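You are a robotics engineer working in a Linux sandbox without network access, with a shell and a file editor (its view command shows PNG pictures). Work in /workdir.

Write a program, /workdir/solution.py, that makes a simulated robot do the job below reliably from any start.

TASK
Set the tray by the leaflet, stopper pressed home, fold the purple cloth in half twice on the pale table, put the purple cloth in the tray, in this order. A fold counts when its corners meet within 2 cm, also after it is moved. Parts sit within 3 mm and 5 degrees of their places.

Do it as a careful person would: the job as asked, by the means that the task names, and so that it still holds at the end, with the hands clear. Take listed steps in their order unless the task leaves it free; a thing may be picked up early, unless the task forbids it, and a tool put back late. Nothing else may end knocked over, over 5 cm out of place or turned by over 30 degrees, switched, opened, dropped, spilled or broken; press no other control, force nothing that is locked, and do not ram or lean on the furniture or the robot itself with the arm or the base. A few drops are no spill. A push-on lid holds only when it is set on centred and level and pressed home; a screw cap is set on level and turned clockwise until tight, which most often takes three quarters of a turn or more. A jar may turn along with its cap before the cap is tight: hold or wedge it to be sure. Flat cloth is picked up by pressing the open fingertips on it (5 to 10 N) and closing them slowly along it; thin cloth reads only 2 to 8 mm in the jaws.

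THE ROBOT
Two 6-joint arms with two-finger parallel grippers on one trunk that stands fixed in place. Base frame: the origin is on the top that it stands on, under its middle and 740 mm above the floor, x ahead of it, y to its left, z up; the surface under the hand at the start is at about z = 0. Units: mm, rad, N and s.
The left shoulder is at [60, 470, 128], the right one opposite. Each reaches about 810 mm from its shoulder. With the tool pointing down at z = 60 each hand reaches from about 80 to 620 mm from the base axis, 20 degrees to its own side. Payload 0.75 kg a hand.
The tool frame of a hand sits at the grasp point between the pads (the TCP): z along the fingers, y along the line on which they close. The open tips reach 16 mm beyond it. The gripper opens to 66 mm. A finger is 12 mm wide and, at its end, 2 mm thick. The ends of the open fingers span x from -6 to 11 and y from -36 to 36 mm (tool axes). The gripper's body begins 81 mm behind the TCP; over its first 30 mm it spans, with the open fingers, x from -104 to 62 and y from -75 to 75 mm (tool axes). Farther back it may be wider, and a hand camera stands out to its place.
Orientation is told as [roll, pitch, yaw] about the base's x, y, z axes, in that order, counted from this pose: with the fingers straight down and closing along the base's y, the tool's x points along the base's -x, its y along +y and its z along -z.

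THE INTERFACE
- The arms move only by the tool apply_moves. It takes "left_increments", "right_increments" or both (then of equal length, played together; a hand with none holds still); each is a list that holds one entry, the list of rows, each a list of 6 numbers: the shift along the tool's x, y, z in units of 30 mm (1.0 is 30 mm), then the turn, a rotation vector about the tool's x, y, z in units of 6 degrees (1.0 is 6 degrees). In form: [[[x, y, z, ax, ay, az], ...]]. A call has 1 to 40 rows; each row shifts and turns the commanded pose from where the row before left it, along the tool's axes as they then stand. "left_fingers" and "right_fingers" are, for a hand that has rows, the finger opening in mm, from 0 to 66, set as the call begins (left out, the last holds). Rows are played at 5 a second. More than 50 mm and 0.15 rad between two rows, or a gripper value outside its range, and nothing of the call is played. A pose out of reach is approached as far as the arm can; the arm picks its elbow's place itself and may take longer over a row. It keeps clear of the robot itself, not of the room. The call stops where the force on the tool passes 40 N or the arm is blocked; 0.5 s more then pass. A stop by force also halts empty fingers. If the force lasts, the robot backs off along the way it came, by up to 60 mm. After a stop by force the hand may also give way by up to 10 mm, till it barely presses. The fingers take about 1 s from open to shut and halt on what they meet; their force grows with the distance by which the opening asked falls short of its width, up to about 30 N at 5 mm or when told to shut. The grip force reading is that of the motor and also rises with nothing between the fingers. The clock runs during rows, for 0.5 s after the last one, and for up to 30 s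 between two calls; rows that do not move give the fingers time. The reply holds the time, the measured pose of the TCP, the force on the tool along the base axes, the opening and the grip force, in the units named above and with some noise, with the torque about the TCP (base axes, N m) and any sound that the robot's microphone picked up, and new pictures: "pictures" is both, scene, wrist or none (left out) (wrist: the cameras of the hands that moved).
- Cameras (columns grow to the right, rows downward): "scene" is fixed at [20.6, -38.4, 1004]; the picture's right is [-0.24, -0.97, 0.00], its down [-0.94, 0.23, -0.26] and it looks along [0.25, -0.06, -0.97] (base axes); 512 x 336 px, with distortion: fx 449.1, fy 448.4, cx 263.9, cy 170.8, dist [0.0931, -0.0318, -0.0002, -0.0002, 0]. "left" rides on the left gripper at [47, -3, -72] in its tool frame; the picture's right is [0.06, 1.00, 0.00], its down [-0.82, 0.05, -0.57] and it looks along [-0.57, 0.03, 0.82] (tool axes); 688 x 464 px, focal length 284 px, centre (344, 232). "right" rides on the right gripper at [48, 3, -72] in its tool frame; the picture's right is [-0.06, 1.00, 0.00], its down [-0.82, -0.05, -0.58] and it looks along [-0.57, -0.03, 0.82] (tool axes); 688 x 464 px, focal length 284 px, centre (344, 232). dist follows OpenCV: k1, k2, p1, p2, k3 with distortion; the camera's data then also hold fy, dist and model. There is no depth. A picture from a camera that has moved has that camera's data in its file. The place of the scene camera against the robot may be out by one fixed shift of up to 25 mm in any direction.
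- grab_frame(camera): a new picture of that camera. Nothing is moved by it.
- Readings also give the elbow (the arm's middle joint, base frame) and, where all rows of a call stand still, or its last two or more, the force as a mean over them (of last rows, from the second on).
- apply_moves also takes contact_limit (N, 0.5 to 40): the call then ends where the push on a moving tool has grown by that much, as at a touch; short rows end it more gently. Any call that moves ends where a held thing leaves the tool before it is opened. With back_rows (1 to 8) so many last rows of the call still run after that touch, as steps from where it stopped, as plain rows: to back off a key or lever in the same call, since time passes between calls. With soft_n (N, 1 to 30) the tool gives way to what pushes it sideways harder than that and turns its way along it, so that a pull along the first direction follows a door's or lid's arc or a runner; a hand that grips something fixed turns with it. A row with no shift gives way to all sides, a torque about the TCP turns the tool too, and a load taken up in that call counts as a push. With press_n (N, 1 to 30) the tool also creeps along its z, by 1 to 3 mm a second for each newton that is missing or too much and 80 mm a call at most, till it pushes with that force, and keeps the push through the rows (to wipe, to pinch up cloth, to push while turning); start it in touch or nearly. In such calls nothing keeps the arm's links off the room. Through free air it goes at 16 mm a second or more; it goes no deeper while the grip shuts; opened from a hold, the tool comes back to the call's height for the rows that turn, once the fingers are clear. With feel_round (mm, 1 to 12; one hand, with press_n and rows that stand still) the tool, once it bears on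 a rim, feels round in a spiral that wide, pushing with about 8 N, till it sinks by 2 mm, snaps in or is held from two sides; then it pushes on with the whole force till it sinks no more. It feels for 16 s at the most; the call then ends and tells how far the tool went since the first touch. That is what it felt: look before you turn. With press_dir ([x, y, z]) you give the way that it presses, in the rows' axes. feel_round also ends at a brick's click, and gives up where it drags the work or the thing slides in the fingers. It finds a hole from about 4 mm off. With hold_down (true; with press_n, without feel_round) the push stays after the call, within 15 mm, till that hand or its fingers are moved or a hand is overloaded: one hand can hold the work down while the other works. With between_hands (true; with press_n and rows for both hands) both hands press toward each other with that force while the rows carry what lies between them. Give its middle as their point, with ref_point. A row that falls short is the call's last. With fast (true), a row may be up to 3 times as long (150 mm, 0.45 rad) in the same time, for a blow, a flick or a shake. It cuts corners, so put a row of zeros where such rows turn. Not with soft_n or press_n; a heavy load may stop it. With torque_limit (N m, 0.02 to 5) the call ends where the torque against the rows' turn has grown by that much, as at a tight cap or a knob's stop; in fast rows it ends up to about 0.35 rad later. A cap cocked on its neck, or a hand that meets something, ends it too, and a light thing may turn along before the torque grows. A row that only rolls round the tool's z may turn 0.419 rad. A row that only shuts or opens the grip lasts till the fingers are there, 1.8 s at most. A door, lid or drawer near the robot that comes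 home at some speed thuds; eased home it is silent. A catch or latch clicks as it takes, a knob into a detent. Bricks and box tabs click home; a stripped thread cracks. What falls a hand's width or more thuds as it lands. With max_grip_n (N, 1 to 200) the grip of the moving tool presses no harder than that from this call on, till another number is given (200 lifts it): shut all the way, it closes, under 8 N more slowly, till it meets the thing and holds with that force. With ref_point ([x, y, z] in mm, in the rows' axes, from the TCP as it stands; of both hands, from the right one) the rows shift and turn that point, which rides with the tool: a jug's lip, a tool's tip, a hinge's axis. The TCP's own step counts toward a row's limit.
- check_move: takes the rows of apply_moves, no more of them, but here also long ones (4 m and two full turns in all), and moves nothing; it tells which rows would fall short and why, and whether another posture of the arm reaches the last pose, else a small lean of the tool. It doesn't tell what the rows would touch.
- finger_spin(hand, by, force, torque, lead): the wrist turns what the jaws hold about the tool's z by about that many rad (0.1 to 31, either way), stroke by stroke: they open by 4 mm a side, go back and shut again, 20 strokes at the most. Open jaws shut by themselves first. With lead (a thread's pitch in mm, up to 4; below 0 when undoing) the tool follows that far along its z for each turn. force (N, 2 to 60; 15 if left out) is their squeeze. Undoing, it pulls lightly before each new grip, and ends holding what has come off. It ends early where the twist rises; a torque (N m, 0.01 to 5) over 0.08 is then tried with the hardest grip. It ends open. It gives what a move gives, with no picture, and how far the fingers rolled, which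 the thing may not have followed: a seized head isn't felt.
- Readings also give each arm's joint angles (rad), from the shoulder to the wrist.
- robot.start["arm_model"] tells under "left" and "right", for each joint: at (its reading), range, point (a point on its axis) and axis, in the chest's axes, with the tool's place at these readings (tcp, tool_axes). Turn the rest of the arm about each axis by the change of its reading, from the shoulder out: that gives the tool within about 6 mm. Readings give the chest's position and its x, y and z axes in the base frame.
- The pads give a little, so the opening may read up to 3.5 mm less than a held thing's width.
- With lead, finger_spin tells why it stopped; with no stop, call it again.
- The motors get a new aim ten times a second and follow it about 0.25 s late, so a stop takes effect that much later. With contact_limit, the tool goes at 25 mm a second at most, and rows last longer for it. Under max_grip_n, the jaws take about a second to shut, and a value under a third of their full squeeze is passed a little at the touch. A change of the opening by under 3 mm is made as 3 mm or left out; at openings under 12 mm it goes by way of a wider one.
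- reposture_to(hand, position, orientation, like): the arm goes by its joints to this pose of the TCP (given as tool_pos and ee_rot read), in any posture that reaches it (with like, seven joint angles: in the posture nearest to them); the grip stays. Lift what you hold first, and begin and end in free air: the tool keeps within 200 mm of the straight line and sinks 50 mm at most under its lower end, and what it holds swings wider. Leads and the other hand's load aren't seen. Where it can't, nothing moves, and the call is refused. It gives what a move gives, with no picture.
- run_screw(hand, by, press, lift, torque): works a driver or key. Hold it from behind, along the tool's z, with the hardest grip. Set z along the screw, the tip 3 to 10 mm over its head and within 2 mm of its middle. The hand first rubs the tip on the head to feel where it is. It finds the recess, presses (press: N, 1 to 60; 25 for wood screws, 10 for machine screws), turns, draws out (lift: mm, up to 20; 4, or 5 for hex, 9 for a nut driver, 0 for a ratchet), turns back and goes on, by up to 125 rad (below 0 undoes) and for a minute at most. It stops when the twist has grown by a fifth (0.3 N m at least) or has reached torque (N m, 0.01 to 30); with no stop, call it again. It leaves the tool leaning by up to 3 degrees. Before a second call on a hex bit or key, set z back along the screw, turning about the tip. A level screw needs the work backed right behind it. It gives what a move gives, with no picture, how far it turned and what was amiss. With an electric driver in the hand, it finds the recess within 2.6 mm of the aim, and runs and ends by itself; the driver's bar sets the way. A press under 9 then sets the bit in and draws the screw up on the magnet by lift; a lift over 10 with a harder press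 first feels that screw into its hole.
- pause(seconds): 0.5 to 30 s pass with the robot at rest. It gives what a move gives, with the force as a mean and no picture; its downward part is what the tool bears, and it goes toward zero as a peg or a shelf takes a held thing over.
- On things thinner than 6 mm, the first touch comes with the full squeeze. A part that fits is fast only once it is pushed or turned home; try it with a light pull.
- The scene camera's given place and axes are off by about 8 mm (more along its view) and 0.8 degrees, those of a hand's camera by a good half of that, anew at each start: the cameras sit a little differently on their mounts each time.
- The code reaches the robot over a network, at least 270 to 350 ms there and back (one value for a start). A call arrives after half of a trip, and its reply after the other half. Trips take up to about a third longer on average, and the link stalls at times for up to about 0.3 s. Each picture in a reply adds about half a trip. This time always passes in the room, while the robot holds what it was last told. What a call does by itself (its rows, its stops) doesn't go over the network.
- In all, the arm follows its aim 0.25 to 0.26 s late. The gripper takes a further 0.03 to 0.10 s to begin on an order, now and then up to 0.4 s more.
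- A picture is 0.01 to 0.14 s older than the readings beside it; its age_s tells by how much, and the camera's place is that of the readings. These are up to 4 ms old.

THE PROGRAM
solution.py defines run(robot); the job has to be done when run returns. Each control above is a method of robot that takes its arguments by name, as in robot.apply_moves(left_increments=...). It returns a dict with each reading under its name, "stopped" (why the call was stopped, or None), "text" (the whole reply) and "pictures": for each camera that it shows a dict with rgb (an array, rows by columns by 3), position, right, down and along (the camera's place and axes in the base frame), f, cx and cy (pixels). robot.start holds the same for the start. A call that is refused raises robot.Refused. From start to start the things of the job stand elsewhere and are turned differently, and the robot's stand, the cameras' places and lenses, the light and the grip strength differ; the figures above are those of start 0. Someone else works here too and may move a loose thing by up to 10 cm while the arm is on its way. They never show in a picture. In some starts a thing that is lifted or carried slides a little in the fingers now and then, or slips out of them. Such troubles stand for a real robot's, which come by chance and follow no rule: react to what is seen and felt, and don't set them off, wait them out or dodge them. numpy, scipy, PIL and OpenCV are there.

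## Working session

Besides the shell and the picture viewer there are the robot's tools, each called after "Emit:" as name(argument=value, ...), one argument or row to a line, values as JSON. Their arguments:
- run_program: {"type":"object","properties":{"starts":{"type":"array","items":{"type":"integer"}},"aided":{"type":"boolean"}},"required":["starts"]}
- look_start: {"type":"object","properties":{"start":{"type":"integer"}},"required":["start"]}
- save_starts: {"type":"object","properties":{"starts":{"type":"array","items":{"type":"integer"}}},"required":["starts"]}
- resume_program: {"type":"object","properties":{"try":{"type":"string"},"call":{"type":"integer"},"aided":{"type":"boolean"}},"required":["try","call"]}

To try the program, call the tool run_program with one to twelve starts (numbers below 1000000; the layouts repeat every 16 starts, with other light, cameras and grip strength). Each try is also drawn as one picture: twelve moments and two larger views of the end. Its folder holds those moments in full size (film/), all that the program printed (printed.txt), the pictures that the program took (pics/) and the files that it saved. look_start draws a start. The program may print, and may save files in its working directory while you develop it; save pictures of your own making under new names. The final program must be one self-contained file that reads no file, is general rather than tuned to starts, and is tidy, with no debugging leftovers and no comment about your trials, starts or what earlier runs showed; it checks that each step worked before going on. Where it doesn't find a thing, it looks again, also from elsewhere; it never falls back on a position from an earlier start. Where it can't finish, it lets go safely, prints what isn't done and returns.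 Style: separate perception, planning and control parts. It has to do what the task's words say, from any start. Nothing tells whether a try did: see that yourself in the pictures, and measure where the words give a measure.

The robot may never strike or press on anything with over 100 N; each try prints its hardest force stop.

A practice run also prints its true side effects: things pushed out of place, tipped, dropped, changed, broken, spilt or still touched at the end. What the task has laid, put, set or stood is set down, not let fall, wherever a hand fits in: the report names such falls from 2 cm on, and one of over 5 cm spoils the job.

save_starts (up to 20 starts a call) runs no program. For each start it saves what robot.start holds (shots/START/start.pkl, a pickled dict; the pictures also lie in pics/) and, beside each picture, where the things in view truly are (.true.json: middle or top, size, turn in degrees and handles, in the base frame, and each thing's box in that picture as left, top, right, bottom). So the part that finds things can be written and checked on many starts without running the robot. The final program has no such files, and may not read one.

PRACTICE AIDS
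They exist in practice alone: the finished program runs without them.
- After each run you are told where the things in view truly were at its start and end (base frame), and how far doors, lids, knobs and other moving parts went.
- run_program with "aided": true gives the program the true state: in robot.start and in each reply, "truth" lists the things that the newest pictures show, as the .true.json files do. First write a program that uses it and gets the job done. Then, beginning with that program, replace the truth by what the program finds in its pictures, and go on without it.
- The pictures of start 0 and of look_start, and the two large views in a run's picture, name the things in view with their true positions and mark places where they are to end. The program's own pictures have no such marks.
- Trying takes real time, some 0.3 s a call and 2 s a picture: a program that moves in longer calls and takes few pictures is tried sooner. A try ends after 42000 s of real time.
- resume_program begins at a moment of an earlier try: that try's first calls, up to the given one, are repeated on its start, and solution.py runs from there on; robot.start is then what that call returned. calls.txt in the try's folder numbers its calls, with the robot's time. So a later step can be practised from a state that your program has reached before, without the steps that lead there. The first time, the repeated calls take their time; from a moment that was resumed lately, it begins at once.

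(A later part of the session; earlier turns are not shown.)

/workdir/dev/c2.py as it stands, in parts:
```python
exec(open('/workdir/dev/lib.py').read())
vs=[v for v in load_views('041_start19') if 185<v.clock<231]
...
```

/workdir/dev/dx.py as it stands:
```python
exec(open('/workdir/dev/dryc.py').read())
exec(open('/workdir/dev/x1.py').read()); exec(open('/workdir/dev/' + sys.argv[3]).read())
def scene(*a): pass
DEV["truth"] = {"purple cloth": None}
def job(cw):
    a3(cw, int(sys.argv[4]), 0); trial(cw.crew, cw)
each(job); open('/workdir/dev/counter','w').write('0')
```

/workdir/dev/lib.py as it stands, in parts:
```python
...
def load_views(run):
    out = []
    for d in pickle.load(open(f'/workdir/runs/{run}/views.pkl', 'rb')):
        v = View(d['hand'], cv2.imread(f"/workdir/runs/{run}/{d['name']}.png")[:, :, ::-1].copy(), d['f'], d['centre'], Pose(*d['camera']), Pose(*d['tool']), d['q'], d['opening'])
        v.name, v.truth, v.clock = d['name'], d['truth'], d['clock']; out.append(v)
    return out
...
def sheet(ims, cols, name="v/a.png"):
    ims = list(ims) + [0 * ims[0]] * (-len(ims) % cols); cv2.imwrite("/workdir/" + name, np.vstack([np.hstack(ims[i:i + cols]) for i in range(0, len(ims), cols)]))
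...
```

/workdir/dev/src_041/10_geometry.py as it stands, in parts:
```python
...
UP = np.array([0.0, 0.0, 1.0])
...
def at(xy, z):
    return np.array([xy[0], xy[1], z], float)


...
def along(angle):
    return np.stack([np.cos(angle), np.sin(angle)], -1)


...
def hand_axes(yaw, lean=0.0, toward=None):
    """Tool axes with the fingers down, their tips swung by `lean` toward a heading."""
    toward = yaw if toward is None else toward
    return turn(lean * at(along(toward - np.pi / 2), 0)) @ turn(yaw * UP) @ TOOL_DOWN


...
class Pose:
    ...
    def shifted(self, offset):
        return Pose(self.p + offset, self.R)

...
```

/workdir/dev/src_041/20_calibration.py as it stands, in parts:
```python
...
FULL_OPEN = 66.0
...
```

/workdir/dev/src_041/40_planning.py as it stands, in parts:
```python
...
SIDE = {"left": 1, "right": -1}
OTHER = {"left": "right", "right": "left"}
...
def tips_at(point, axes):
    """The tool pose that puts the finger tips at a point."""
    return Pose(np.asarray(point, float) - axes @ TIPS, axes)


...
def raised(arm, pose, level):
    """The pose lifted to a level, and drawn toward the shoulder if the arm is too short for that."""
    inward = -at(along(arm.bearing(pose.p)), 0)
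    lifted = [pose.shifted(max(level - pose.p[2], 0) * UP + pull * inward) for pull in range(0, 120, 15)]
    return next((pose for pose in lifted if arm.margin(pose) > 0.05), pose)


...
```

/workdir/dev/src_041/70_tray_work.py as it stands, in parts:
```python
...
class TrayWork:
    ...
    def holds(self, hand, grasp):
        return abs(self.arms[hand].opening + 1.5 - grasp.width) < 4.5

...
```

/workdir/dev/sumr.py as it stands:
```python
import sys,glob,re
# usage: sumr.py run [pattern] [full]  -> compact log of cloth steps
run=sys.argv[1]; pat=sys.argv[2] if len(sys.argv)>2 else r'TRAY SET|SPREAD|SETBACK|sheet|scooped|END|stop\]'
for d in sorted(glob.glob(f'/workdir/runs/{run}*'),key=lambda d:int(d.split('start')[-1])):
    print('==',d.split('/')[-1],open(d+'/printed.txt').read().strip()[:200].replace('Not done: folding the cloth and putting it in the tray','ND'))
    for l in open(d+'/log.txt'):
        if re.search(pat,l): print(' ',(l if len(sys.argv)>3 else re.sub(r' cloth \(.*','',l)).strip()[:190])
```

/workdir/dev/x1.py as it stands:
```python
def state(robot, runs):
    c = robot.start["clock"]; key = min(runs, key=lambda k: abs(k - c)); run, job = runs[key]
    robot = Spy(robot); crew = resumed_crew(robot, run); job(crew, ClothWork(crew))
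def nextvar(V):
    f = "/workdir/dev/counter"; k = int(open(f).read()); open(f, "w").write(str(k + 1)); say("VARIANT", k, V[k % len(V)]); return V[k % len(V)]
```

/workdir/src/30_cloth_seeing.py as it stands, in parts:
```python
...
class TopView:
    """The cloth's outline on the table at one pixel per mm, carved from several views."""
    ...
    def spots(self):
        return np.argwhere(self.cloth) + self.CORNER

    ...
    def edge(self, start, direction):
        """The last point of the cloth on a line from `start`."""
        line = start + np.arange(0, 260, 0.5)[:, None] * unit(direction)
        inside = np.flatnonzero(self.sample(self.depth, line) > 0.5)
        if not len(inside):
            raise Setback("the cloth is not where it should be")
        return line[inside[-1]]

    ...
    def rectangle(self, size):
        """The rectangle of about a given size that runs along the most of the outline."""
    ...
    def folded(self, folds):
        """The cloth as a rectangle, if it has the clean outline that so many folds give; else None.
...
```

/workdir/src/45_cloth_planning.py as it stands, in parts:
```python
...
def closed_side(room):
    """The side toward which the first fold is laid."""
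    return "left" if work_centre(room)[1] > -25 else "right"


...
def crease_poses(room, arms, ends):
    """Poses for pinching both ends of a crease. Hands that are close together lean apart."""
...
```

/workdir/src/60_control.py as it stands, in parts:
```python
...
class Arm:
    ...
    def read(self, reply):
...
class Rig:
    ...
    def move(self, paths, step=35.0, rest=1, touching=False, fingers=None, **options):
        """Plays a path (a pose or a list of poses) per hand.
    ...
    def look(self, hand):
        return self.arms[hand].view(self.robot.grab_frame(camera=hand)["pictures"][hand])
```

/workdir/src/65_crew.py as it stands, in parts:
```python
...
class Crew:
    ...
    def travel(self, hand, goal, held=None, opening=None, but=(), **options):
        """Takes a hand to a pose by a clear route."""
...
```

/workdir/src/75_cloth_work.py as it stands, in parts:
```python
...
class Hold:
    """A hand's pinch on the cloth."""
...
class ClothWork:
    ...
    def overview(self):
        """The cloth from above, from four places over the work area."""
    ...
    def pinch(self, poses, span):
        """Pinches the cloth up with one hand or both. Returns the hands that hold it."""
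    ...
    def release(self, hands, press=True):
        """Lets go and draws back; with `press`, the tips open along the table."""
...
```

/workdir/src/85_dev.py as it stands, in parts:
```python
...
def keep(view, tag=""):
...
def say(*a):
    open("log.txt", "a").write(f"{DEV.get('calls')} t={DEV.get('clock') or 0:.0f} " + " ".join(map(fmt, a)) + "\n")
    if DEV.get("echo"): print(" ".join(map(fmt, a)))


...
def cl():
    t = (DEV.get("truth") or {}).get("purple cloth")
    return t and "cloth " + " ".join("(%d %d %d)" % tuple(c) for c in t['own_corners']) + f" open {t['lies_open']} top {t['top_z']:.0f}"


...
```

View /workdir/v/a.png

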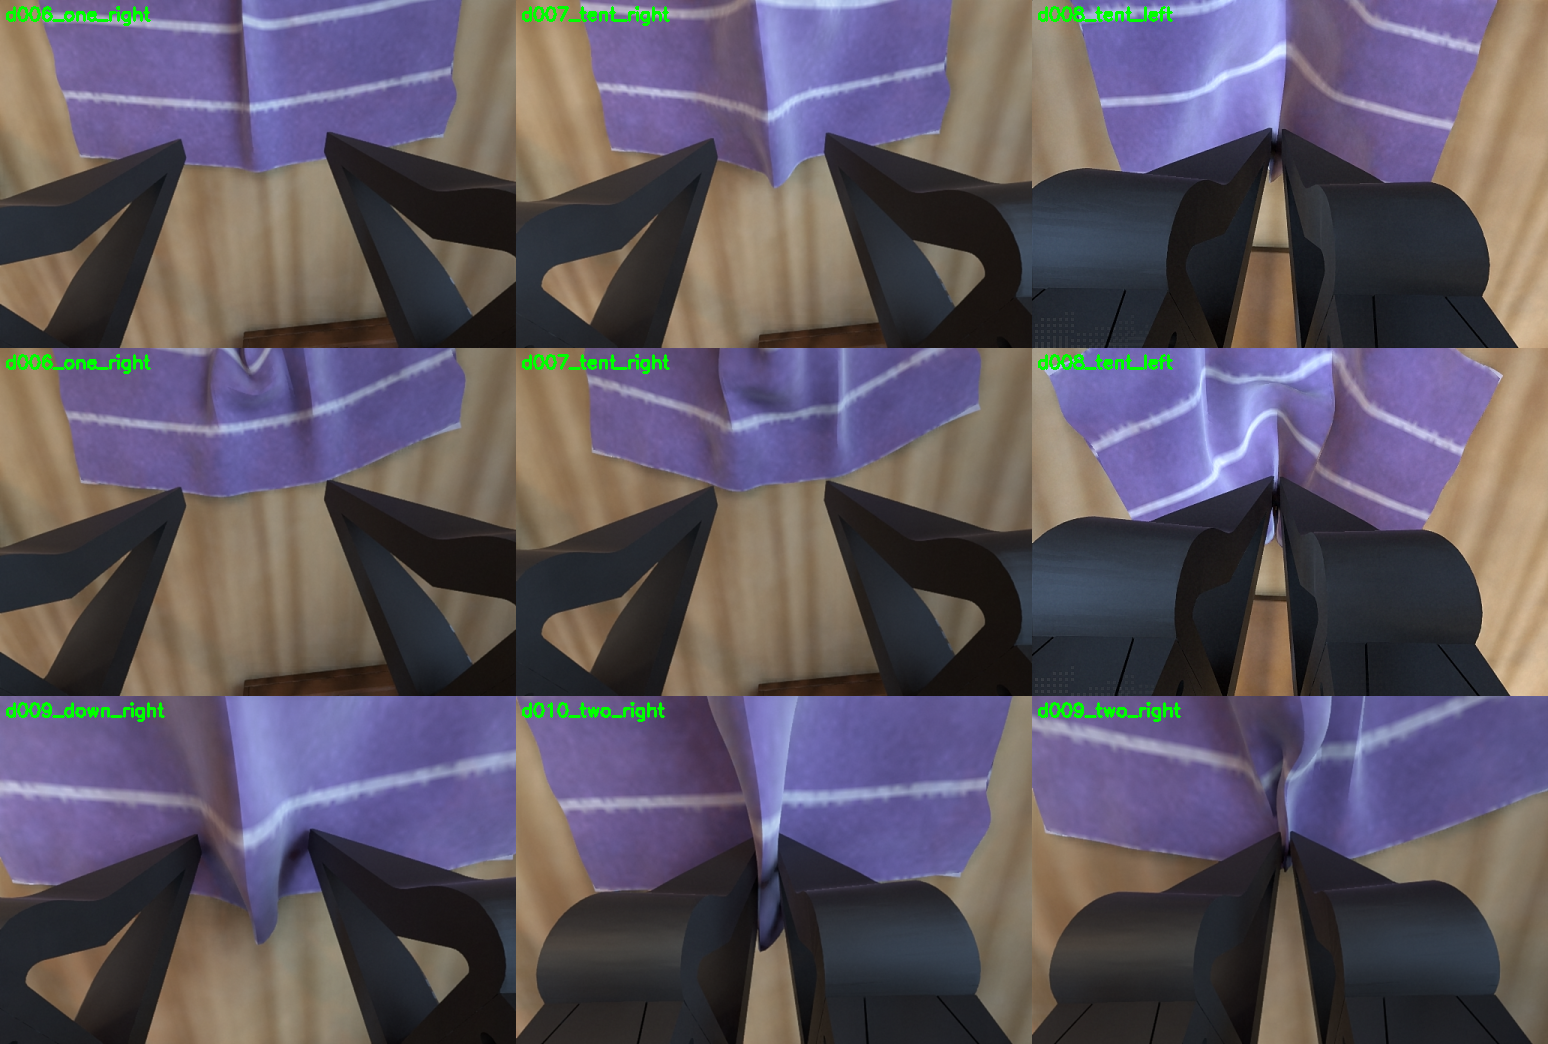

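```bash
cd /workdir; ls runs/042_start34 | grep -n "d1[0-9][0-9]\|d0[89]" | tr '\n' ' '; echo; ls runs/042_start47 | tail -32 | tr '\n' ' '; cat dev/lib.py dev/ta.py
```

```text
82:d080_survey_left.png 83:d081_survey_right.png 84:d082_survey_left.png 85:d083_survey_right.png 86:d084_survey_left.png 87:d085_survey_right.png 88:d086_survey_left.png 89:d087_survey_right.png 90:d088_survey_left.png 91:d089_survey_right.png 92:d090_survey_left.png 93:d091_survey_right.png 94:d092_survey_left.png 95:d093_survey_right.png 96:d094_Tfirst.png 97:d095_look_right.png 98:d096_aim.png 99:d097_look_left.png 100:d098_Tline.png 101:d099_look_left.png 102:d100_aim.png 103:d101_look_right.png 104:d102_Tline.png 105:d103_look_right.png 106:d104_aim.png 107:d105_look_left.png 108:d106_Tpair.png 109:d107_look_left.png 110:d108_aim.png 111:d109_hung_scene.png 112:d110_over_left.png 113:d111_over_right.png 114:d112_over_left.png 115:d113_over_right.png 116:d114_Tover.png 117:d115_Tends.png 118:d116_hover_left.png 119:d117_hover_right.png 120:d118_hung_scene.png 121:d119_over_left.png 122:d120_over_right.png 123:d121_over_left.png 124:d122_over_right.png 125:d123_Tover.png 126:d124_Tends.png 127:d125_hover_left.png 128:d126_hover_right.png 129:d127_hung_scene.png 130:d128_over_left.png 131:d129_over_right.png 132:d130_over_left.png 133:d131_over_right.png 134:d132_Tover.png 135:d133_Tends.png 136:d134_hover_left.png 137:d135_hover_right.png 138:d136_hung_scene.png 139:d137_over_left.png 140:d138_over_right.png 141:d139_over_left.png 142:d140_over_right.png 143:d141_Tover.png 
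d134_Tline.png d135_look_left.png d136_aim.png d137_look_right.png d138_Tpair.png d139_look_right.png d140_aim.png d141_look_right.png d142_aim.png d143_hung_scene.png d144_over_left.png d145_over_right.png d146_over_left.png d147_over_right.png d148_Tover.png d149_Tends.png d150_hover_left.png d151_hover_right.png d152_hung_scene.png d153_over_left.png d154_over_right.png d155_over_left.png d156_over_right.png d157_Tover.png film film.png log.txt pics printed.txt room.pkl solution.py views.pkl import glob, pickle, sys
exec("".join(open(f).read() for f in sorted(glob.glob('/workdir/src/[0-8]*.py'))))
def load_views(run):
    out = []
    for d in pickle.load(open(f'/workdir/runs/{run}/views.pkl', 'rb')):
        v = View(d['hand'], cv2.imread(f"/workdir/runs/{run}/{d['name']}.png")[:, :, ::-1].copy(), d['f'], d['centre'], Pose(*d['camera']), Pose(*d['tool']), d['q'], d['opening'])
        v.name, v.truth, v.clock = d['name'], d['truth'], d['clock']; out.append(v)
    return out
def circle3(c, r, z, n=40): return np.array([[c[0] + r * np.cos(a), c[1] + r * np.sin(a), z] for a in np.linspace(0, 6.283, n)])
def rect3(t, z, key='centre'):
    a = np.radians(t['yaw']); u, w = along(a) * t['size'][0] / 2, along(a + np.pi / 2) * t['size'][1] / 2; c = np.array(t[key][:2])
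    return np.array([at(c + i * u + j * w, z) for i, j in ((1, 1), (1, -1), (-1, -1), (-1, 1), (1, 1))])
def draw(v, curves, S=2, gamma=0.8, colour=(0, 255, 0)):
    im = (255 * (cv2.resize(v.rgb[:, :, ::-1], None, fx=S, fy=S, interpolation=cv2.INTER_CUBIC) / 255.) ** gamma).astype(np.uint8)
    for c in curves:
        p = (v.project(c) + .5) * S - .5
        if len(p) == 1: cv2.circle(im, tuple(np.round(p[0]).astype(int)), 2, colour, -1)
        else: cv2.polylines(im, [np.round(p * 16).astype(np.int32)], False, colour, 1, cv2.LINE_AA, 4)
    return im
def recal(run):
    """views of a run, with poses from a fresh calibration on its survey"""
    st = pickle.load(open("/workdir/shots/0/start.pkl", "rb")); arms = {h: Arm(h, st) for h in HANDS}; vs = load_views(run); f = f"/workdir/runs/{run}/recal.pkl"
    if not os.path.exists(f):
        sv = [v for v in vs if "survey" in v.name]
        cal = Calibration(sv, {h: a.chain for h, a in arms.items()}, {h: [v.tool.inverse() @ v.camera for v in sv if v.hand == h][0] for h in HANDS}); cal.solve()
        pickle.dump(({h: (cal.result(h)[0], cal.result(h)[1].p, cal.result(h)[1].R) for h in HANDS}, cal.points), open(f, "wb"))
    c, pts = pickle.load(open(f, "rb"))
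    for v in vs: v.tool = arms[v.hand].chain.forward(v.q + c[v.hand][0]); v.camera = v.tool @ Pose(*c[v.hand][1:])
    return vs, pts
def crop(v, P, half=45, S=5, curves=(), gamma=0.8):
    im = np.pad(draw(v, curves, S, gamma), ((half * S,) * 2, (half * S,) * 2, (0, 0))); c = np.clip(v.project(P), 0, (687, 463)).astype(int) * S
    return im[c[1]:c[1] + 2 * half * S, c[0]:c[0] + 2 * half * S]
def sheet(ims, cols, name="v/a.png"):
    ims = list(ims) + [0 * ims[0]] * (-len(ims) % cols); cv2.imwrite("/workdir/" + name, np.vstack([np.hstack(ims[i:i + cols]) for i in range(0, len(ims), cols)]))
class Mock:
    """kinematic stand-in: follows rows exactly, shows the start pictures"""
    class Refused(Exception): pass
    def __init__(s, k=0):
        s.start = pickle.load(open(f"/workdir/shots/{k}/start.pkl", "rb")); s.arms = {h: Arm(h, s.start) for h in HANDS}; s.state = dict(s.start, text="", stopped=None)
        s.cmd = {h: a.chain.forward(a.command) for h, a in s.arms.items()}; s.rows = 0
    def apply_moves(s, **kw):
        for h, a in s.arms.items():
            for r in kw.get(h + "_increments", [[]])[0]:
                r = np.array(r); assert np.linalg.norm(r[:3]) * 30 <= 50 and np.linalg.norm(r[3:]) * np.radians(6) <= .15
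                s.cmd[h] = s.cmd[h] @ Pose(r[:3] * 30, turn(r[3:] * np.radians(6))); s.rows += 1
                q = a.chain.inverse(s.cmd[h]); sag, fr = a.lag(q); a.q = np.clip(a.q, q - sag - fr, q - sag + fr)
            p = a.chain.forward(a.q); s.state[h + "_tool_pos"] = p.p; s.state[h + "_ee_rot"] = Rotation.from_matrix(p.R @ TOOL_DOWN).as_euler("xyz")
            s.state[h + "_joint angles"] = np.insert(a.q, 2, 0); s.state[h + "_opening"] = max(2.0, kw.get(h + "_fingers", s.state[h + "_opening"]))
        return dict(s.state)
    def grab_frame(s, camera): return dict(s.state)
    def pause(s, seconds): return dict(s.state)
import sys,glob,cv2,numpy as np,re
# usage: ta.py run starts cols scale [regex]: all T pictures in order
run,starts,cols,sc=sys.argv[1],sys.argv[2].split(','),int(sys.argv[3]),float(sys.argv[4]); pat=sys.argv[5] if len(sys.argv)>5 else '_T'
ims=[]
for s in starts:
    for f in sorted(glob.glob(f'runs/{run}_start{s}/d*.png')):
        if not re.search(pat,f.split('/')[-1]): continue
        im=cv2.imread(f)
        if im.shape[:2]==(520,750): im=im[30:490,50:650]
        im=cv2.resize(im,(int(600*sc),int(460*sc)),interpolation=cv2.INTER_AREA); cv2.putText(im,f"{s} {f.split('/')[-1][1:-4]}",(2,im.shape[0]-5),0,.45,(0,255,0),1); ims.append(im)
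ims+=[0*ims[0]]*(-len(ims)%cols)
cv2.imwrite('v/a.png',np.vstack([np.hstack(ims[i:i+cols]) for i in range(0,len(ims),cols)]))
```

```bash
cd /workdir && cat > dev/f1.py <<'E'
import glob, cv2, numpy as np, re, sys
ims=[]
for s,k in ((34,-2),(47,-1),(35,-2),(37,-2),(40,-2),(43,-2),(44,-2)):
    fs=sorted(glob.glob(f'runs/042_start{s}/d*_Tover.png'))
    row=[]
    for f in (fs[k-1],fs[k]):
        im=cv2.imread(f); m=np.argwhere((im[20:,30:]==(0,255,255)).all(-1))+(20,30); c=((m.max(0)+m.min(0))//2)
        w=170 if f==fs[k-1] else 100
        im=np.pad(im,((200,200),(200,200),(0,0)))[c[0]+30:c[0]+370,c[1]+200-w:c[1]+200+w].copy(); cv2.putText(im,str(s),(2,335),0,.5,(0,255,0),1); row.append(im)
    ims.append(np.hstack(row))
ims+=[0*ims[0]]*2
cv2.imwrite('v/a.png',np.vstack([np.hstack(ims[i:i+3]) for i in (0,3,6)]))
E
python3 dev/f1.py
```

```text
(no output)
```

View /workdir/v/a.png

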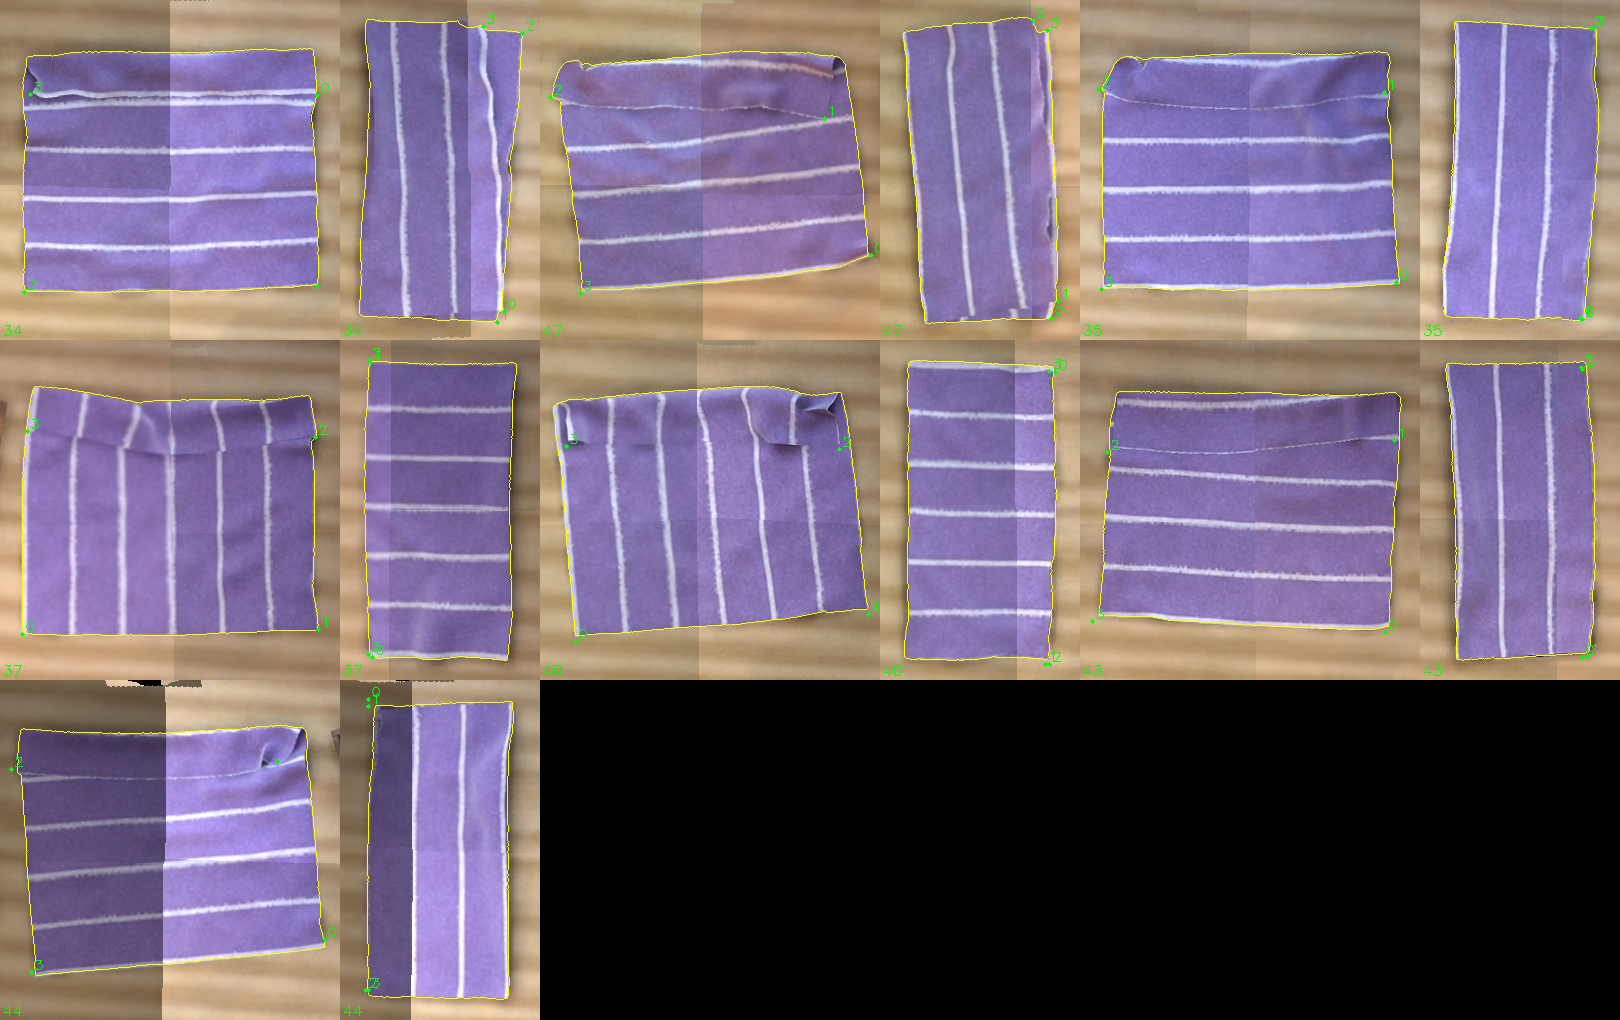

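```bash
cd /workdir && python3 dev/sumr.py 042 'hung 1|laid 1|hung 0|laid 0|overview' full | cut -c1-150 | head -70; cat runs/042_start32/log.txt | cut -c1-170 | sed -n '1,200p' | grep -v "holding\|angles" | tail -42
```

```text
== 042_start32 ND (the cloth is not folded twice and in the tray).
== 042_start34 ND (the cloth is not folded twice and in the tray).
  214 t=522 hung 0 [83 129 288] cloth (89 -125 47) (69 -142 255) (67 141 263) (54 126 65) open 0.13 top 300
  216 t=530 laid 0 [397 124 3.9] cloth (162 -153 1) (367 -139 2) (369 137 1) (176 124 30) open 0.78 top 34
  222 t=542 overview cloth (162 -152 1) (352 -141 3) (354 139 3) (175 125 29) open 0.78 top 29
  233 t=575 hung 0 [83 128 287] cloth (75 -148 257) (93 -146 53) (96 143 50) (67 136 274) open 0.11 top 302
  235 t=583 laid 0 [396 126 3.1] cloth (367 -148 7) (168 -151 1) (161 142 1) (371 135 5) open 0.8 top 22
  241 t=595 overview cloth (359 -151 3) (168 -151 1) (162 142 1) (360 136 12) open 0.79 top 19
  252 t=627 hung 1 [407 -106 173] cloth (140 -125 37) (128 -103 38) (421 -106 28) (423 -105 69) open 0.14 top 187
  254 t=634 laid 1 [411 107 4.0] cloth (129 -24 4) (119 -16 1) (412 -42 1) (419 -3 1) open 0.5 top 20
  260 t=648 overview cloth (133 -40 4) (122 -33 1) (411 -58 1) (418 -19 1) open 0.51 top 15
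  279 t=708 overview cloth (284 -143 2) (257 -112 2) (257 -110 1) (268 -79 1) open 0.28 top 28
== 042_start35 ND (the cloth is not folded twice and in the tray).
  207 t=501 hung 0 [82 124 288] cloth (92 -143 40) (83 -140 249) (76 143 264) (75 147 54) open 0.13 top 294
  209 t=509 laid 0 [397 118 5.5] cloth (167 -159 1) (371 -144 3) (371 140 1) (160 137 1) open 0.79 top 16
  215 t=520 overview cloth (167 -159 1) (357 -147 5) (360 139 2) (160 136 1) open 0.77 top 17
  225 t=551 hung 1 [409 -108 174] cloth (136 -98 33) (138 -110 36) (430 -120 53) (429 -97 45) open 0.13 top 188
  227 t=557 laid 1 [407 100 5.8] cloth (124 -26 1) (125 -23 2) (419 -27 2) (419 -29 1) open 0.48 top 20
  233 t=570 overview cloth (123 -32 1) (124 -30 2) (414 -41 2) (414 -43 1) open 0.49 top 13
  251 t=629 overview cloth (265 -122 1) (267 -121 2) (312 -142 2) (268 -114 1) open 0.27 top 23
== 042_start37 ND (the cloth is not folded twice and in the tray).
  209 t=541 hung 0 [85 77 278] cloth (95 79 39) (80 -209 53) (87 -195 257) (75 84 249) open 0.14 top 301
  211 t=549 laid 0 [397 76 4.6] cloth (163 94 1) (167 -203 1) (374 -197 1) (369 88 2) open 0.78 top 22
  217 t=561 overview cloth (162 93 1) (167 -203 1) (359 -200 5) (365 88 2) open 0.79 top 15
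  230 t=596 hung 1 [138 45 170] cloth (134 50 37) (425 44 41) (427 63 45) (135 57 38) open 0.09 top 187
  232 t=602 laid 1 [141 -168 6.9] cloth (126 -40 4) (422 -36 1) (425 -35 2) (129 -35 4) open 0.49 top 22
  238 t=616 overview cloth (127 -38 3) (422 -36 1) (424 -35 2) (130 -34 4) open 0.52 top 12
  256 t=675 overview cloth (263 -51 27) (247 -60 1) (289 19 1) (266 2 1) open 0.27 top 32
== 042_start40 ND (the cloth is not folded twice and in the tray).
  219 t=534 hung 0 [84 130 279] cloth (57 133 39) (74 -155 48) (60 -147 268) (55 134 268) open 0.14 top 294
  221 t=542 laid 0 [397 129 5.6] cloth (154 121 1) (184 -173 1) (366 -143 2) (379 123 26) open 0.78 top 26
  227 t=554 overview cloth (154 121 1) (181 -172 1) (346 -143 2) (349 130 17) open 0.77 top 22
  238 t=587 hung 1 [408 -100 172] cloth (424 -83 40) (130 -94 34) (128 -104 35) (422 -112 46) open 0.12 top 184
  240 t=593 laid 1 [411 112 5.0] cloth (415 -26 1) (118 -12 1) (119 -15 1) (415 -20 2) open 0.49 top 19
  246 t=607 overview cloth (414 -40 1) (122 -30 1) (122 -34 1) (415 -34 1) open 0.51 top 11
  265 t=668 overview cloth (244 -94 1) (230 -70 3) (266 -117 1) (289 -140 6) open 0.29 top 28
== 042_start43 ND (the cloth is not folded twice and in the tray).
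  237 t=572 hung 0 [82 143 288] cloth (82 -115 52) (73 -120 256) (62 159 249) (66 171 69) open 0.14 top 302
  239 t=580 laid 0 [397 138 5.8] cloth (161 -121 1) (364 -125 2) (350 156 2) (174 172 1) open 0.78 top 19
  245 t=592 overview cloth (161 -122 1) (353 -131 2) (341 156 3) (172 171 1) open 0.77 top 15
  256 t=624 hung 1 [409 -91 171] cloth (127 -75 39) (129 -89 37) (422 -90 47) (418 -66 40) open 0.13 top 185
  258 t=630 laid 1 [407 124 5.0] cloth (122 2 1) (123 -3 6) (417 -2 1) (415 -3 1) open 0.48 top 19
  264 t=643 overview cloth (127 -17 2) (128 -22 7) (417 -16 2) (415 -17 1) open 0.49 top 16
  283 t=704 overview cloth (262 -99 2) (257 -101 3) (279 -102 1) (264 -95 1) open 0.26 top 26
== 042_start44 ND (the cloth is not folded twice and in the tray).
  183 t=441 hung 0 [84 77 289] cloth (83 -214 63) (84 -180 250) (75 88 265) (70 77 54) open 0.1 top 304
  185 t=449 laid 0 [396 68 7.6] cloth (191 -227 1) (378 -177 12) (373 84 1) (164 69 1) open 0.78 top 21
  191 t=460 overview cloth (191 -228 1) (369 -181 15) (361 85 4) (158 65 1) open 0.78 top 20
  202 t=491 hung 1 [144 40 173] cloth (431 39 39) (418 51 42) (131 48 40) (136 19 41) open 0.12 top 186
  204 t=498 laid 1 [142 -174 4.5] cloth (429 -37 1) (421 -36 4) (131 -38 2) (131 -41 1) open 0.49 top 19
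  210 t=511 overview cloth (425 -24 1) (418 -24 5) (134 -21 1) (134 -24 1) open 0.49 top 15
  229 t=571 overview cloth (265 10 1) (276 11 1) (263 15 2) (264 14 1) open 0.26 top 16
== 042_start47 ND (the cloth is not folded twice and in the tray).
  296 t=747 hung 0 [84 121 279] cloth (67 -189 89) (82 -156 245) (86 135 251) (59 94 48) open 0.11 top 301
  298 t=755 laid 0 [397 122 3.5] cloth (201 -182 5) (355 -147 2) (371 140 2) (165 110 1) open 0.77 top 21
  304 t=767 overview cloth (202 -182 5) (339 -135 2) (360 139 1) (164 109 1) open 0.75 top 19
  317 t=798 hung 1 [410 -109 173] cloth (129 -102 42) (148 -117 39) (432 -128 67) (418 -85 48) open 0.11 top 188
  319 t=805 laid 1 [407 100 4.6] cloth (126 -18 11) (140 -26 8) (428 -15 11) (418 -28 3) open 0.49 top 22
  325 t=818 overview cloth (131 -32 4) (148 -39 4) (429 -14 10) (419 -28 3) open 0.5 top 15
176 t=478 plan bowl (left -0.0121 57.5 False -0.785 [0.0 0.0 -1.0] [150 40 21.0] 0)
180 t=496 seen left bowl [392 150 20.4] tilt 0 sup 0.80 | err [-0.5 -1.1 -0.6] 0 last 0.782
188 t=508 gripped [2.4 -0.5 1.2] 56.1 33.3
189 t=509 held [0.8 0.3 1.4] [-0.4 0.0 0.0] 0.698
191 t=514 held [-0.1 0.1 0.2] [0.2 -0.0 -0.0] 0.685
194 t=519 lowered [0.9 -0.2 -0.9] [1.4 -4.0 14.6] 56.1
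200 t=530 check bowl [151 40 20.0] tilt 0 sup 0.70 | err [-1.4 -0.5 -1.0] 0 [-117 505 -9.0]
200 t=530 plan bowl (right -0.404 57.5 False 1.31 [0.0 0.0 -1.0] [267 -465 29.0] 0)
204 t=545 seen right bowl [151 39 19.6] tilt 0 sup 0.62 | err [-1.3 -0.7 -1.4] 0 last 0.635
210 t=554 gripped [-1.2 -1.5 -2.5] 55.7 32.8
211 t=556 held [0.0 -0.3 5.1] [0.2 -0.0 0.0] 0.685
214 t=566 seat large ring [267 -465 13.0] tilt 0 sup 0.65 [-0.3 0.4 1.5]
215 t=568 held [0.2 0.2 -0.3] [-0.2 0.0 -0.0] 0.743
219 t=574 lowered [0.0 -0.2 -2.0] [-0.5 0.2 11.6] 56.1
225 t=585 check bowl [267 -465 28.3] tilt 0 sup 0.63 | err [-1.7 -0.9 -0.7] 0 [0.3 -0.2 -2.2]
228 t=595 confirm flask [364 -467 41] tilt 0 sup 0.56 | err [-2.3 3.1 -3.0] 0 [-0.4 5.2 -3.0]
228 t=595 confirm stopper [363 -471 82] tilt 0 sup 0.64 | err [-2.9 -0.5 1.5] 0 [-0.9 1.6 1.5]
228 t=595 confirm bowl [267 -465 29.0] tilt 0 sup 0.80 | err [-2.2 -0.7 0.0] 0 [-0.2 0.0 -1.5]
228 t=595 TRAY SET [275 -35]
238 t=630 SPREAD 0 left [290 14.2] True 14 cloth (407 13 3) (387 -100 1) (336 37 21) (369 97 2) open 0.22 top 64
247 t=657 pinch (left) 40 (([0.8 -1.2 1.9] 10.1)) 8.3 (4.6) (2.3)
250 t=675 line left 323 cloth (327 -30 26) (209 55 13) (254 263 49) (222 130 8) open 0.36 top 63
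263 t=704 pinch (right) 40 (([0.4 1.5 1.2] 4.8)) 8.1 (3.9) (2.3)
266 t=722 line right 305 cloth (267 -355 67) (175 -139 1) (308 -73 1) (221 -98 12) open 0.24 top 70
277 t=746 pinch (left) 40 (([-0.5 -0.3 2.3] 6.1)) 8 (3.9) (3)
280 t=763 line left 318 cloth (178 -20 16) (190 203 12) (254 253 9) (227 19 1) open 0.34 top 70
290 t=788 pinch (right) 40 (([0.3 0.6 1.4] 7)) 8.1 (2.5) (2.3)
293 t=806 line right 332 cloth (234 -355 75) (247 -137 1) (198 -23 7) (283 -212 2) open 0.39 top 75
293 t=806 hem [-8.6 -6.1 -3.2 -1.3 0.9 1.7 1.5 1.4 -0.3 -1.4 -2.8] [-8.4]
304 t=832 pinch (left) 40 (([0.4 0.8 1.8] 6.4)) 8.1 (2.3) (2.3)
307 t=849 line left 347 cloth (181 -42 29) (233 78 1) (246 292 54) (240 80 1) open 0.39 top 65
307 t=849 hem [-1.4 -1.3 -1.7 -2.1 -1.9 -1.8 -0.9 -0.4 0.6 0.6 1.4] [-14.9]
313 t=865 pinch (right) 40 (([0.4 0.4 0.9] 8.1)) 8.1 (3) (2.5)
318 t=885 hem [0.3 1.0 0.4 1.2 1.1 0.6 0.1 -1.3 -1.5 -1.8 -2.0] [-9.6]
318 t=885 pair 231 cloth (385 -212 49) (228 -45 1) (430 134 6) (249 -79 2) open 0.44 top 63
322 t=909 line right 279 cloth (228 -341 47) (210 -99 1) (326 -125 10) (209 -141 13) open 0.23 top 67
332 t=934 pinch (left) 40 (([0.5 -1.8 2.6] 9.4)) 7.9 (3) (2.3)
335 t=950 line left 312 cloth (259 3 8) (217 254 21) (251 208 10) (244 -28 2) open 0.38 top 57
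347 t=977 pinch (right) 40 (([1.4 1.2 1.3] 5.3)) 8.2 (2.1) (1.8)
348 t=980   [stop] stopped in row 11 (right hand): the held thing left the tool; the commanded pose is now the measured one ()
348 t=980 SETBACK a move was cut short: stopped in row 11 (right hand): the held thing left the tool; the commanded pose is now the measured one
357 t=1001 END (folding the cloth and putting it in the tray) TRUE pairs 19 86 max 254 cloth (163 26 6) (269 150 24) (278 161 12) (152 -59 2) open 0.35 top 43
```

```bash
cd /workdir && cat > dev/f2.py <<'E'
exec(open('/workdir/dev/lib.py').read())
ims=[]
for s,k in ((37,0),(40,0),(34,2),(47,1),(35,1),(37,1),(40,1),(43,1)):
    vs=[v for v in load_views(f'042_start{s}') if '_over' in v.name][4*k:4*k+4]
    top=TopView(vs); c=(top.spots.mean(0)-top.CORNER).astype(int)
    es=[]
    for v in vs:
        t=TopView([v]); L=np.log(t.rgb.astype(np.float32)+8)
        # shading with the stripes' share taken out
        m=(top.depth>6)&(t.rgb.sum(-1)>0)
        hp=lambda a: ndimage.gaussian_filter(a,1)-ndimage.gaussian_filter(a,5)
        pale=L[...,1]-L[...,2]; b=L[...,2]
        mm=ndimage.binary_erosion(m,iterations=10); a=np.sum(hp(b)[mm]*hp(pale)[mm])/np.sum(hp(pale)[mm]**2)
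        sh=b-a*pale
        e=ndimage.gaussian_gradient_magnitude(sh,1.3)*ndimage.binary_erosion(m,iterations=3); es.append(e)
    e=np.max(es,0)
    cut=lambda a:a[c[0]-160:c[0]+160,c[1]-160:c[1]+160][::-1,::-1]
    ims+= [np.ascontiguousarray(cut(top.rgb[:,:,::-1])), np.dstack([np.clip(cut(e)*255/0.04,0,255).astype(np.uint8)]*3)]
sheet(ims,4)
E
python3 dev/f2.py
```

```text
(no output)
```

View /workdir/v/a.png

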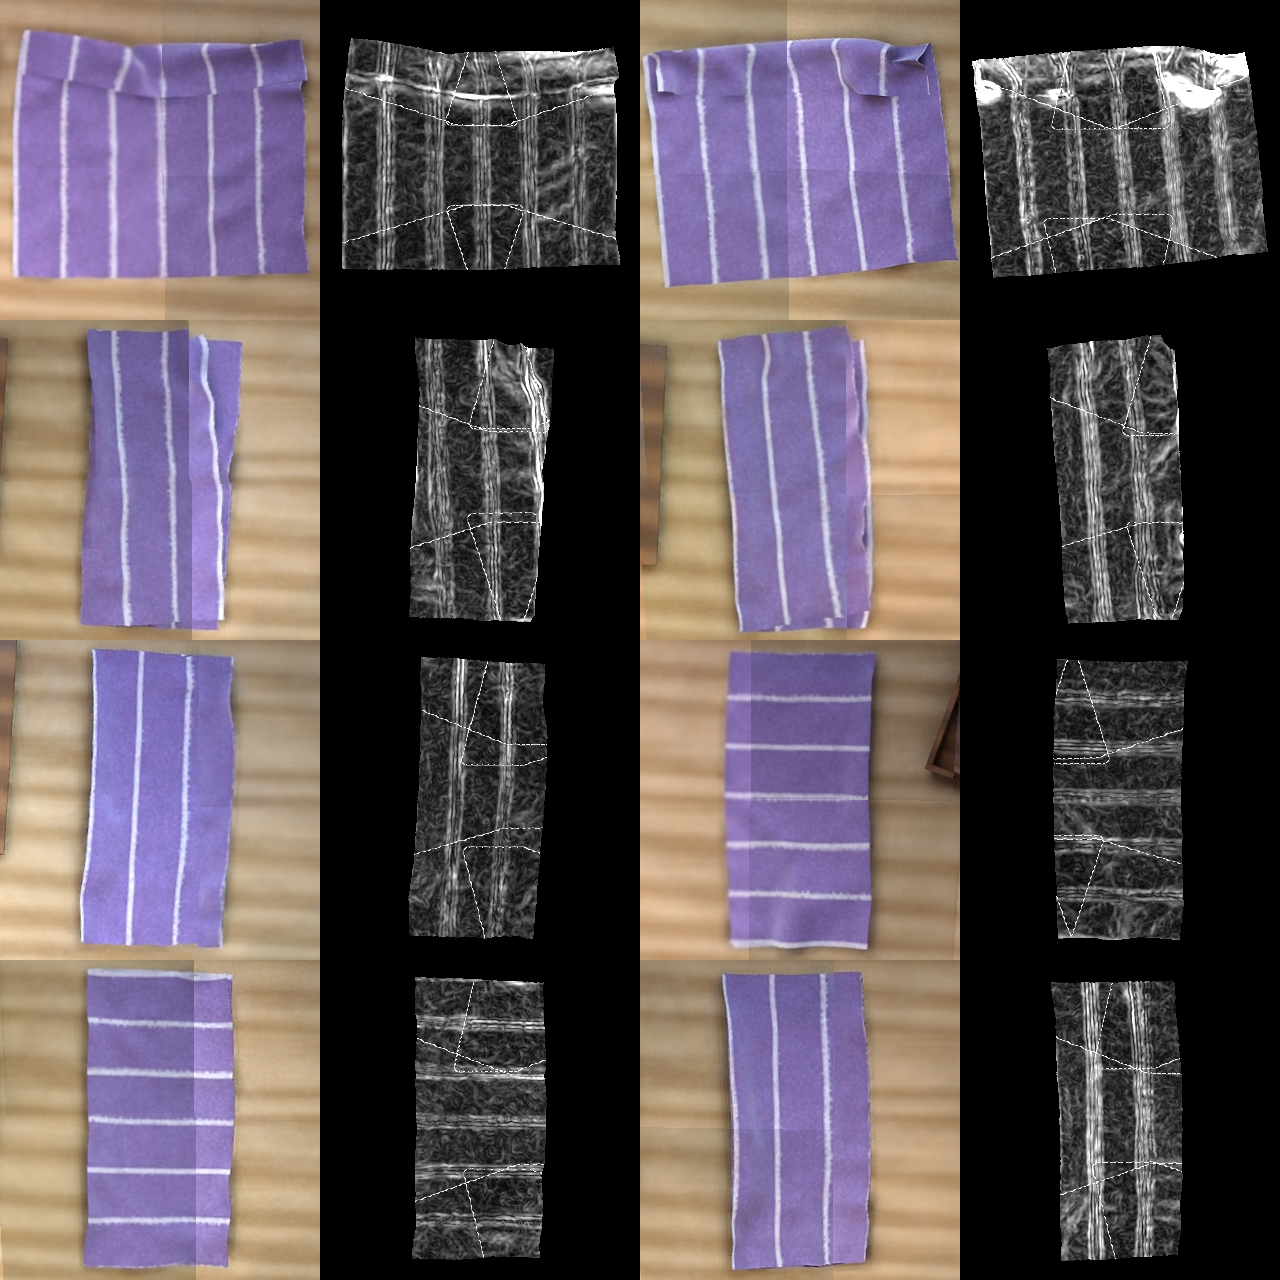

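```bash
cd /workdir && cat > dev/x7.py <<'E'
def trial(crew, cw):
    rig, arms, room = cw.rig, cw.arms, cw.room
    c = closed_side(room); o = OTHER[c]
    for lean, inset, span in nextvar(VARS):
        top = cw.overview(); sheet = top.folded(1) or top.rectangle(np.array([290, 145.]))
        ends = {}
        for hand, side in SIDE.items():
            outward = along(sheet.yaw + side * np.pi / 2); ends[hand] = top.edge(sheet.centre, outward) - (inset if hand == c else -20) * outward
        poses = crease_poses(room, arms, ends)
        yaw = poses[c].yaw; poses[c] = tips_at(at(ends[c], 0), hand_axes(yaw, lean, yaw + np.pi))
        for hand, pose in poses.items(): crew.travel(hand, pose.shifted((0, SIDE[hand] * 110, 90)), opening=FULL_OPEN)
        rig.move({h: p.shifted((60 if h == c else 70) * UP) for h, p in poses.items()})
        say("TRY", lean, inset, span)
        cw.pinch({c: poses[c]}, span); cw.holds[c] = Hold(poses[c].R, 0, span)
        keep(rig.look(o), "one"); say("one", cl())
        cw.release([c])
        rig.move({hand: raised(arm, arm.pose.shifted((0, SIDE[hand] * 100, 0)), 130) for hand, arm in arms.items()})
    cw.overview().folded(1)
VARS = [[(0.3, 7, 50), (0.0, 5, 50), (0.15, 6, 50), (0.3, 7, 50), (0.0, 5, 50), (0.15, 6, 50)]]
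def run(robot): state(robot, {570: ("042_start35", trial), 616: ("042_start37", trial), 607: ("042_start40", trial)})
E
python3 dev/dx.py "[3,3]" q x7.py 1 2>&1 | tail -5; cat dev/x1.py dev/x7.py > dev/_m.py; ./build.sh dev/_m.py; grep -n "def hand_axes" -A12 src/10_geometry.py; grep -n "def yaw" -A6 src/10_geometry.py; grep -n "HAND_BODY\|def hand_points" -A3 src/10_geometry.py src/40_planning.py | head -50
```

```text
3 ok None [275. -10.] 1216 [65, 40] []
3 ok None [275. -10.] 1214 [65, 37] []
87:def hand_axes(yaw, lean=0.0, toward=None):
88-    """Tool axes with the fingers down, their tips swung by `lean` toward a heading."""
89-    toward = yaw if toward is None else toward
90-    return turn(lean * at(along(toward - np.pi / 2), 0)) @ turn(yaw * UP) @ TOOL_DOWN
91-
92-
93-@dataclass
94-class Pose:
95-    p: np.ndarray
96-    R: np.ndarray
97-
98-    def __matmul__(self, other):
99-        return Pose(self.p + self.R @ other.p, self.R @ other.R)
111:    def yaw(self):
112-        return heading(self.R[:, 1]) - np.pi / 2
113-
114-
115-class Chain:
116-    """Kinematics of one arm, built from the robot's own description of it."""
117-
src/40_planning.py:13:HAND_BODY = np.concatenate([box_points((-30, 30), (-75, 75), (-108, -81), 30),
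src/40_planning.py-14-                            box_points((-104, -30), (-23, 23), (-160, -100), 30),
src/40_planning.py-15-                            box_points((35, 64), (-22, 22), (-110, -68), 30),
src/40_planning.py-16-                            box_points((-35, 35), (-35, 35), (-230, -120), 70)])
--
src/40_planning.py:28:def hand_points(opening):
src/40_planning.py:29:    return np.concatenate([finger_points(opening), HAND_BODY])
src/40_planning.py-30-
src/40_planning.py-31-
src/40_planning.py-32-def tips_at(point, axes):
--
src/40_planning.py:86:    fingers, body = pose.apply(finger_points(opening)), pose.apply(HAND_BODY)
src/40_planning.py-87-    gap = min(room.clearance(fingers, but).min() + 4, fingers[:, 2].min() + 6,
src/40_planning.py-88-              room.clearance(body, but).min() - 4, body[:, 2].min() - 4)
src/40_planning.py-89-    if gap < 7:
```

```bash
cd /workdir && cat dev/dryc.py dev/dc2.py
```

```text
import sys; __name__ = "x"
exec(open('/workdir/dev/dry.py').read())
def show_top(*a, **k): pass
def scene(*a): pass
_TV = TopView
def fake_top(poly):
    t = _TV.__new__(_TV); m = np.zeros(_TV.SIZE, np.uint8); cv2.fillPoly(m, [(np.array(poly) - _TV.CORNER)[:, ::-1].astype(np.int32)], 1)
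    t.cloth = m > 0; t.bare = ~t.cloth; t.depth = ndimage.distance_transform_edt(t.cloth) - ndimage.distance_transform_edt(t.bare); t.outline = max(cv2.findContours(m, 0, 1)[0], key=len)[:, 0, ::-1] + _TV.CORNER; return t
POLY = [None]; RNG = np.random.default_rng(1)
def TopView(views, level=0): return fake_top(POLY[0])
DEV["clock"] = 0
def wrapm(name, after=None, before=None):
    f = getattr(ClothWork, name)
    def g(s, *a, **k):
        before and before(s, *a, **k); r = f(s, *a, **k); after and after(s, *a, **k); return r
    setattr(ClothWork, name, g)
def box(c, u, v, yaw=0.0): s = Slab((0, 0, 0), np.array(c, float), yaw); return [s.point(a * u, b * v) for a, b in QUADRANTS]
def a1(s, paths, *a):
    h = list(paths)[0]; y = s.centre[1]
    if len(paths) == 1 and abs(paths[h][-1][2] - 50) < 1: p = s.arms[h].tips[:2]; d = SIDE[h]; POLY[0] = p + np.array([(0, 0), (70, -285 * d), (0, -355 * d), (-70, -285 * d)])
    if len(paths) == 2 and abs(paths[h][-1][2] - 20) < 1: e = paths[h][-1][0]; POLY[0] = [(e, y + 215), (e - 215, y), (e, y - 215)]
_TV.weave = lambda s, *a: np.pi / 4 + RNG.uniform(-.05, .05)
def a3(s, folds, width):
    d = plan_drape(s.room, folds); u = unit(d.end - d.start); n = (120, 73, 73)[folds]
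    POLY[0] = box(d.end + (30 - n) * u, *((120, 145), (145, 73), (73, 73))[folds], RNG.uniform(-.08, .08))
def a4(s, *a): b = s.room.compartment; POLY[0] = box(b.centre, 73, 73, b.yaw)
def a5(s, *a): s.arms["right"].opening = 3.8
wrapm("carry", a1); wrapm("drape", a3); wrapm("stow", a4); wrapm("scoop", a5)
def hands_gap(crew):
    a, b = (crew.arms[h].pose.apply(hand_points(crew.arms[h].opening)) for h in HANDS); return cKDTree(a).query(b)[0].min()
def watch(crew):
    send = crew.rig._send; worst = [999, 999]
    def f(rows, fingers=None, **o):
        n = len(next(iter(rows.values())))
        for k in range(n):
            r = send({h: v[k:k + 1] for h, v in rows.items()}, fingers, **o)
            if k % 2 == 0 or k == n - 1:
                c = culprit(crew); g = hands_gap(crew), c[0]
                for i in (0, 1):
                    if g[i] < worst[i]: worst[i] = round(g[i]); worst.append((i, [q.name for q in traceback.extract_stack() if q.name not in ("g", "f", "move", "each", "<module>", "job", "fold_and_stow")] + [c[1:]]))
        return r
    crew.rig._send = f; return worst
def ready(k):
    crew, T = fake_crew(k); w = TrayWork.__new__(TrayWork); w.room = crew.room
    for s in SEATS: crew.room.parts[s] = w.home(s)
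    POLY[0] = np.array(T["purple cloth"]["corners"])[:, :2]; crew.park(*HANDS); crew.room.cloth = None; return crew
def each(job):
  for k in eval(sys.argv[1]):
    try:
        crew = ready(k); worst = watch(crew); cw = ClothWork(crew); r = job(cw)
        print(k, "ok", r, cw.centre, crew.rig.robot.rows, worst[:2], [[w[1] for w in worst[2:] if w[0] == i][-1] for i in (0, 1) if worst[i] < (22, 8)[i]])
    except Exception as e: print(k, "EXC", repr(e), [f.name + ":" + str(f.lineno) for f in traceback.extract_tb(e.__traceback__) if f.name != "g"][2:])
def culprit(crew):
    r = crew.room; out = []
    for h, a in crew.arms.items():
        P = a.pose.apply(hand_points(a.opening))
        d = dict(pole=(np.hypot(P[:, 0], P[:, 1]) - np.where(P[:, 2] < 110, 48, 28)).min(), leaf=r.leaflet.distance(P).min(), tray=np.maximum(r.tray.distance(P), -r.compartment.aside(P)).min(), parts=min(p.distance(P).min() for p in r.parts.values()), board=r.board.distance(P).min() if r.board else 999, shirt=r.shirt.distance(P).min() if r.shirt else 999)
        k = min(d, key=d.get); out.append((d[k], h, k, a.tips.round()))
    return min(out, key=lambda o: o[0])
exec(open('/workdir/dev/dryc.py').read())
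def job(cw): return cw.fold_and_stow(cw.wide_view(), lambda: None)
each(job)
```

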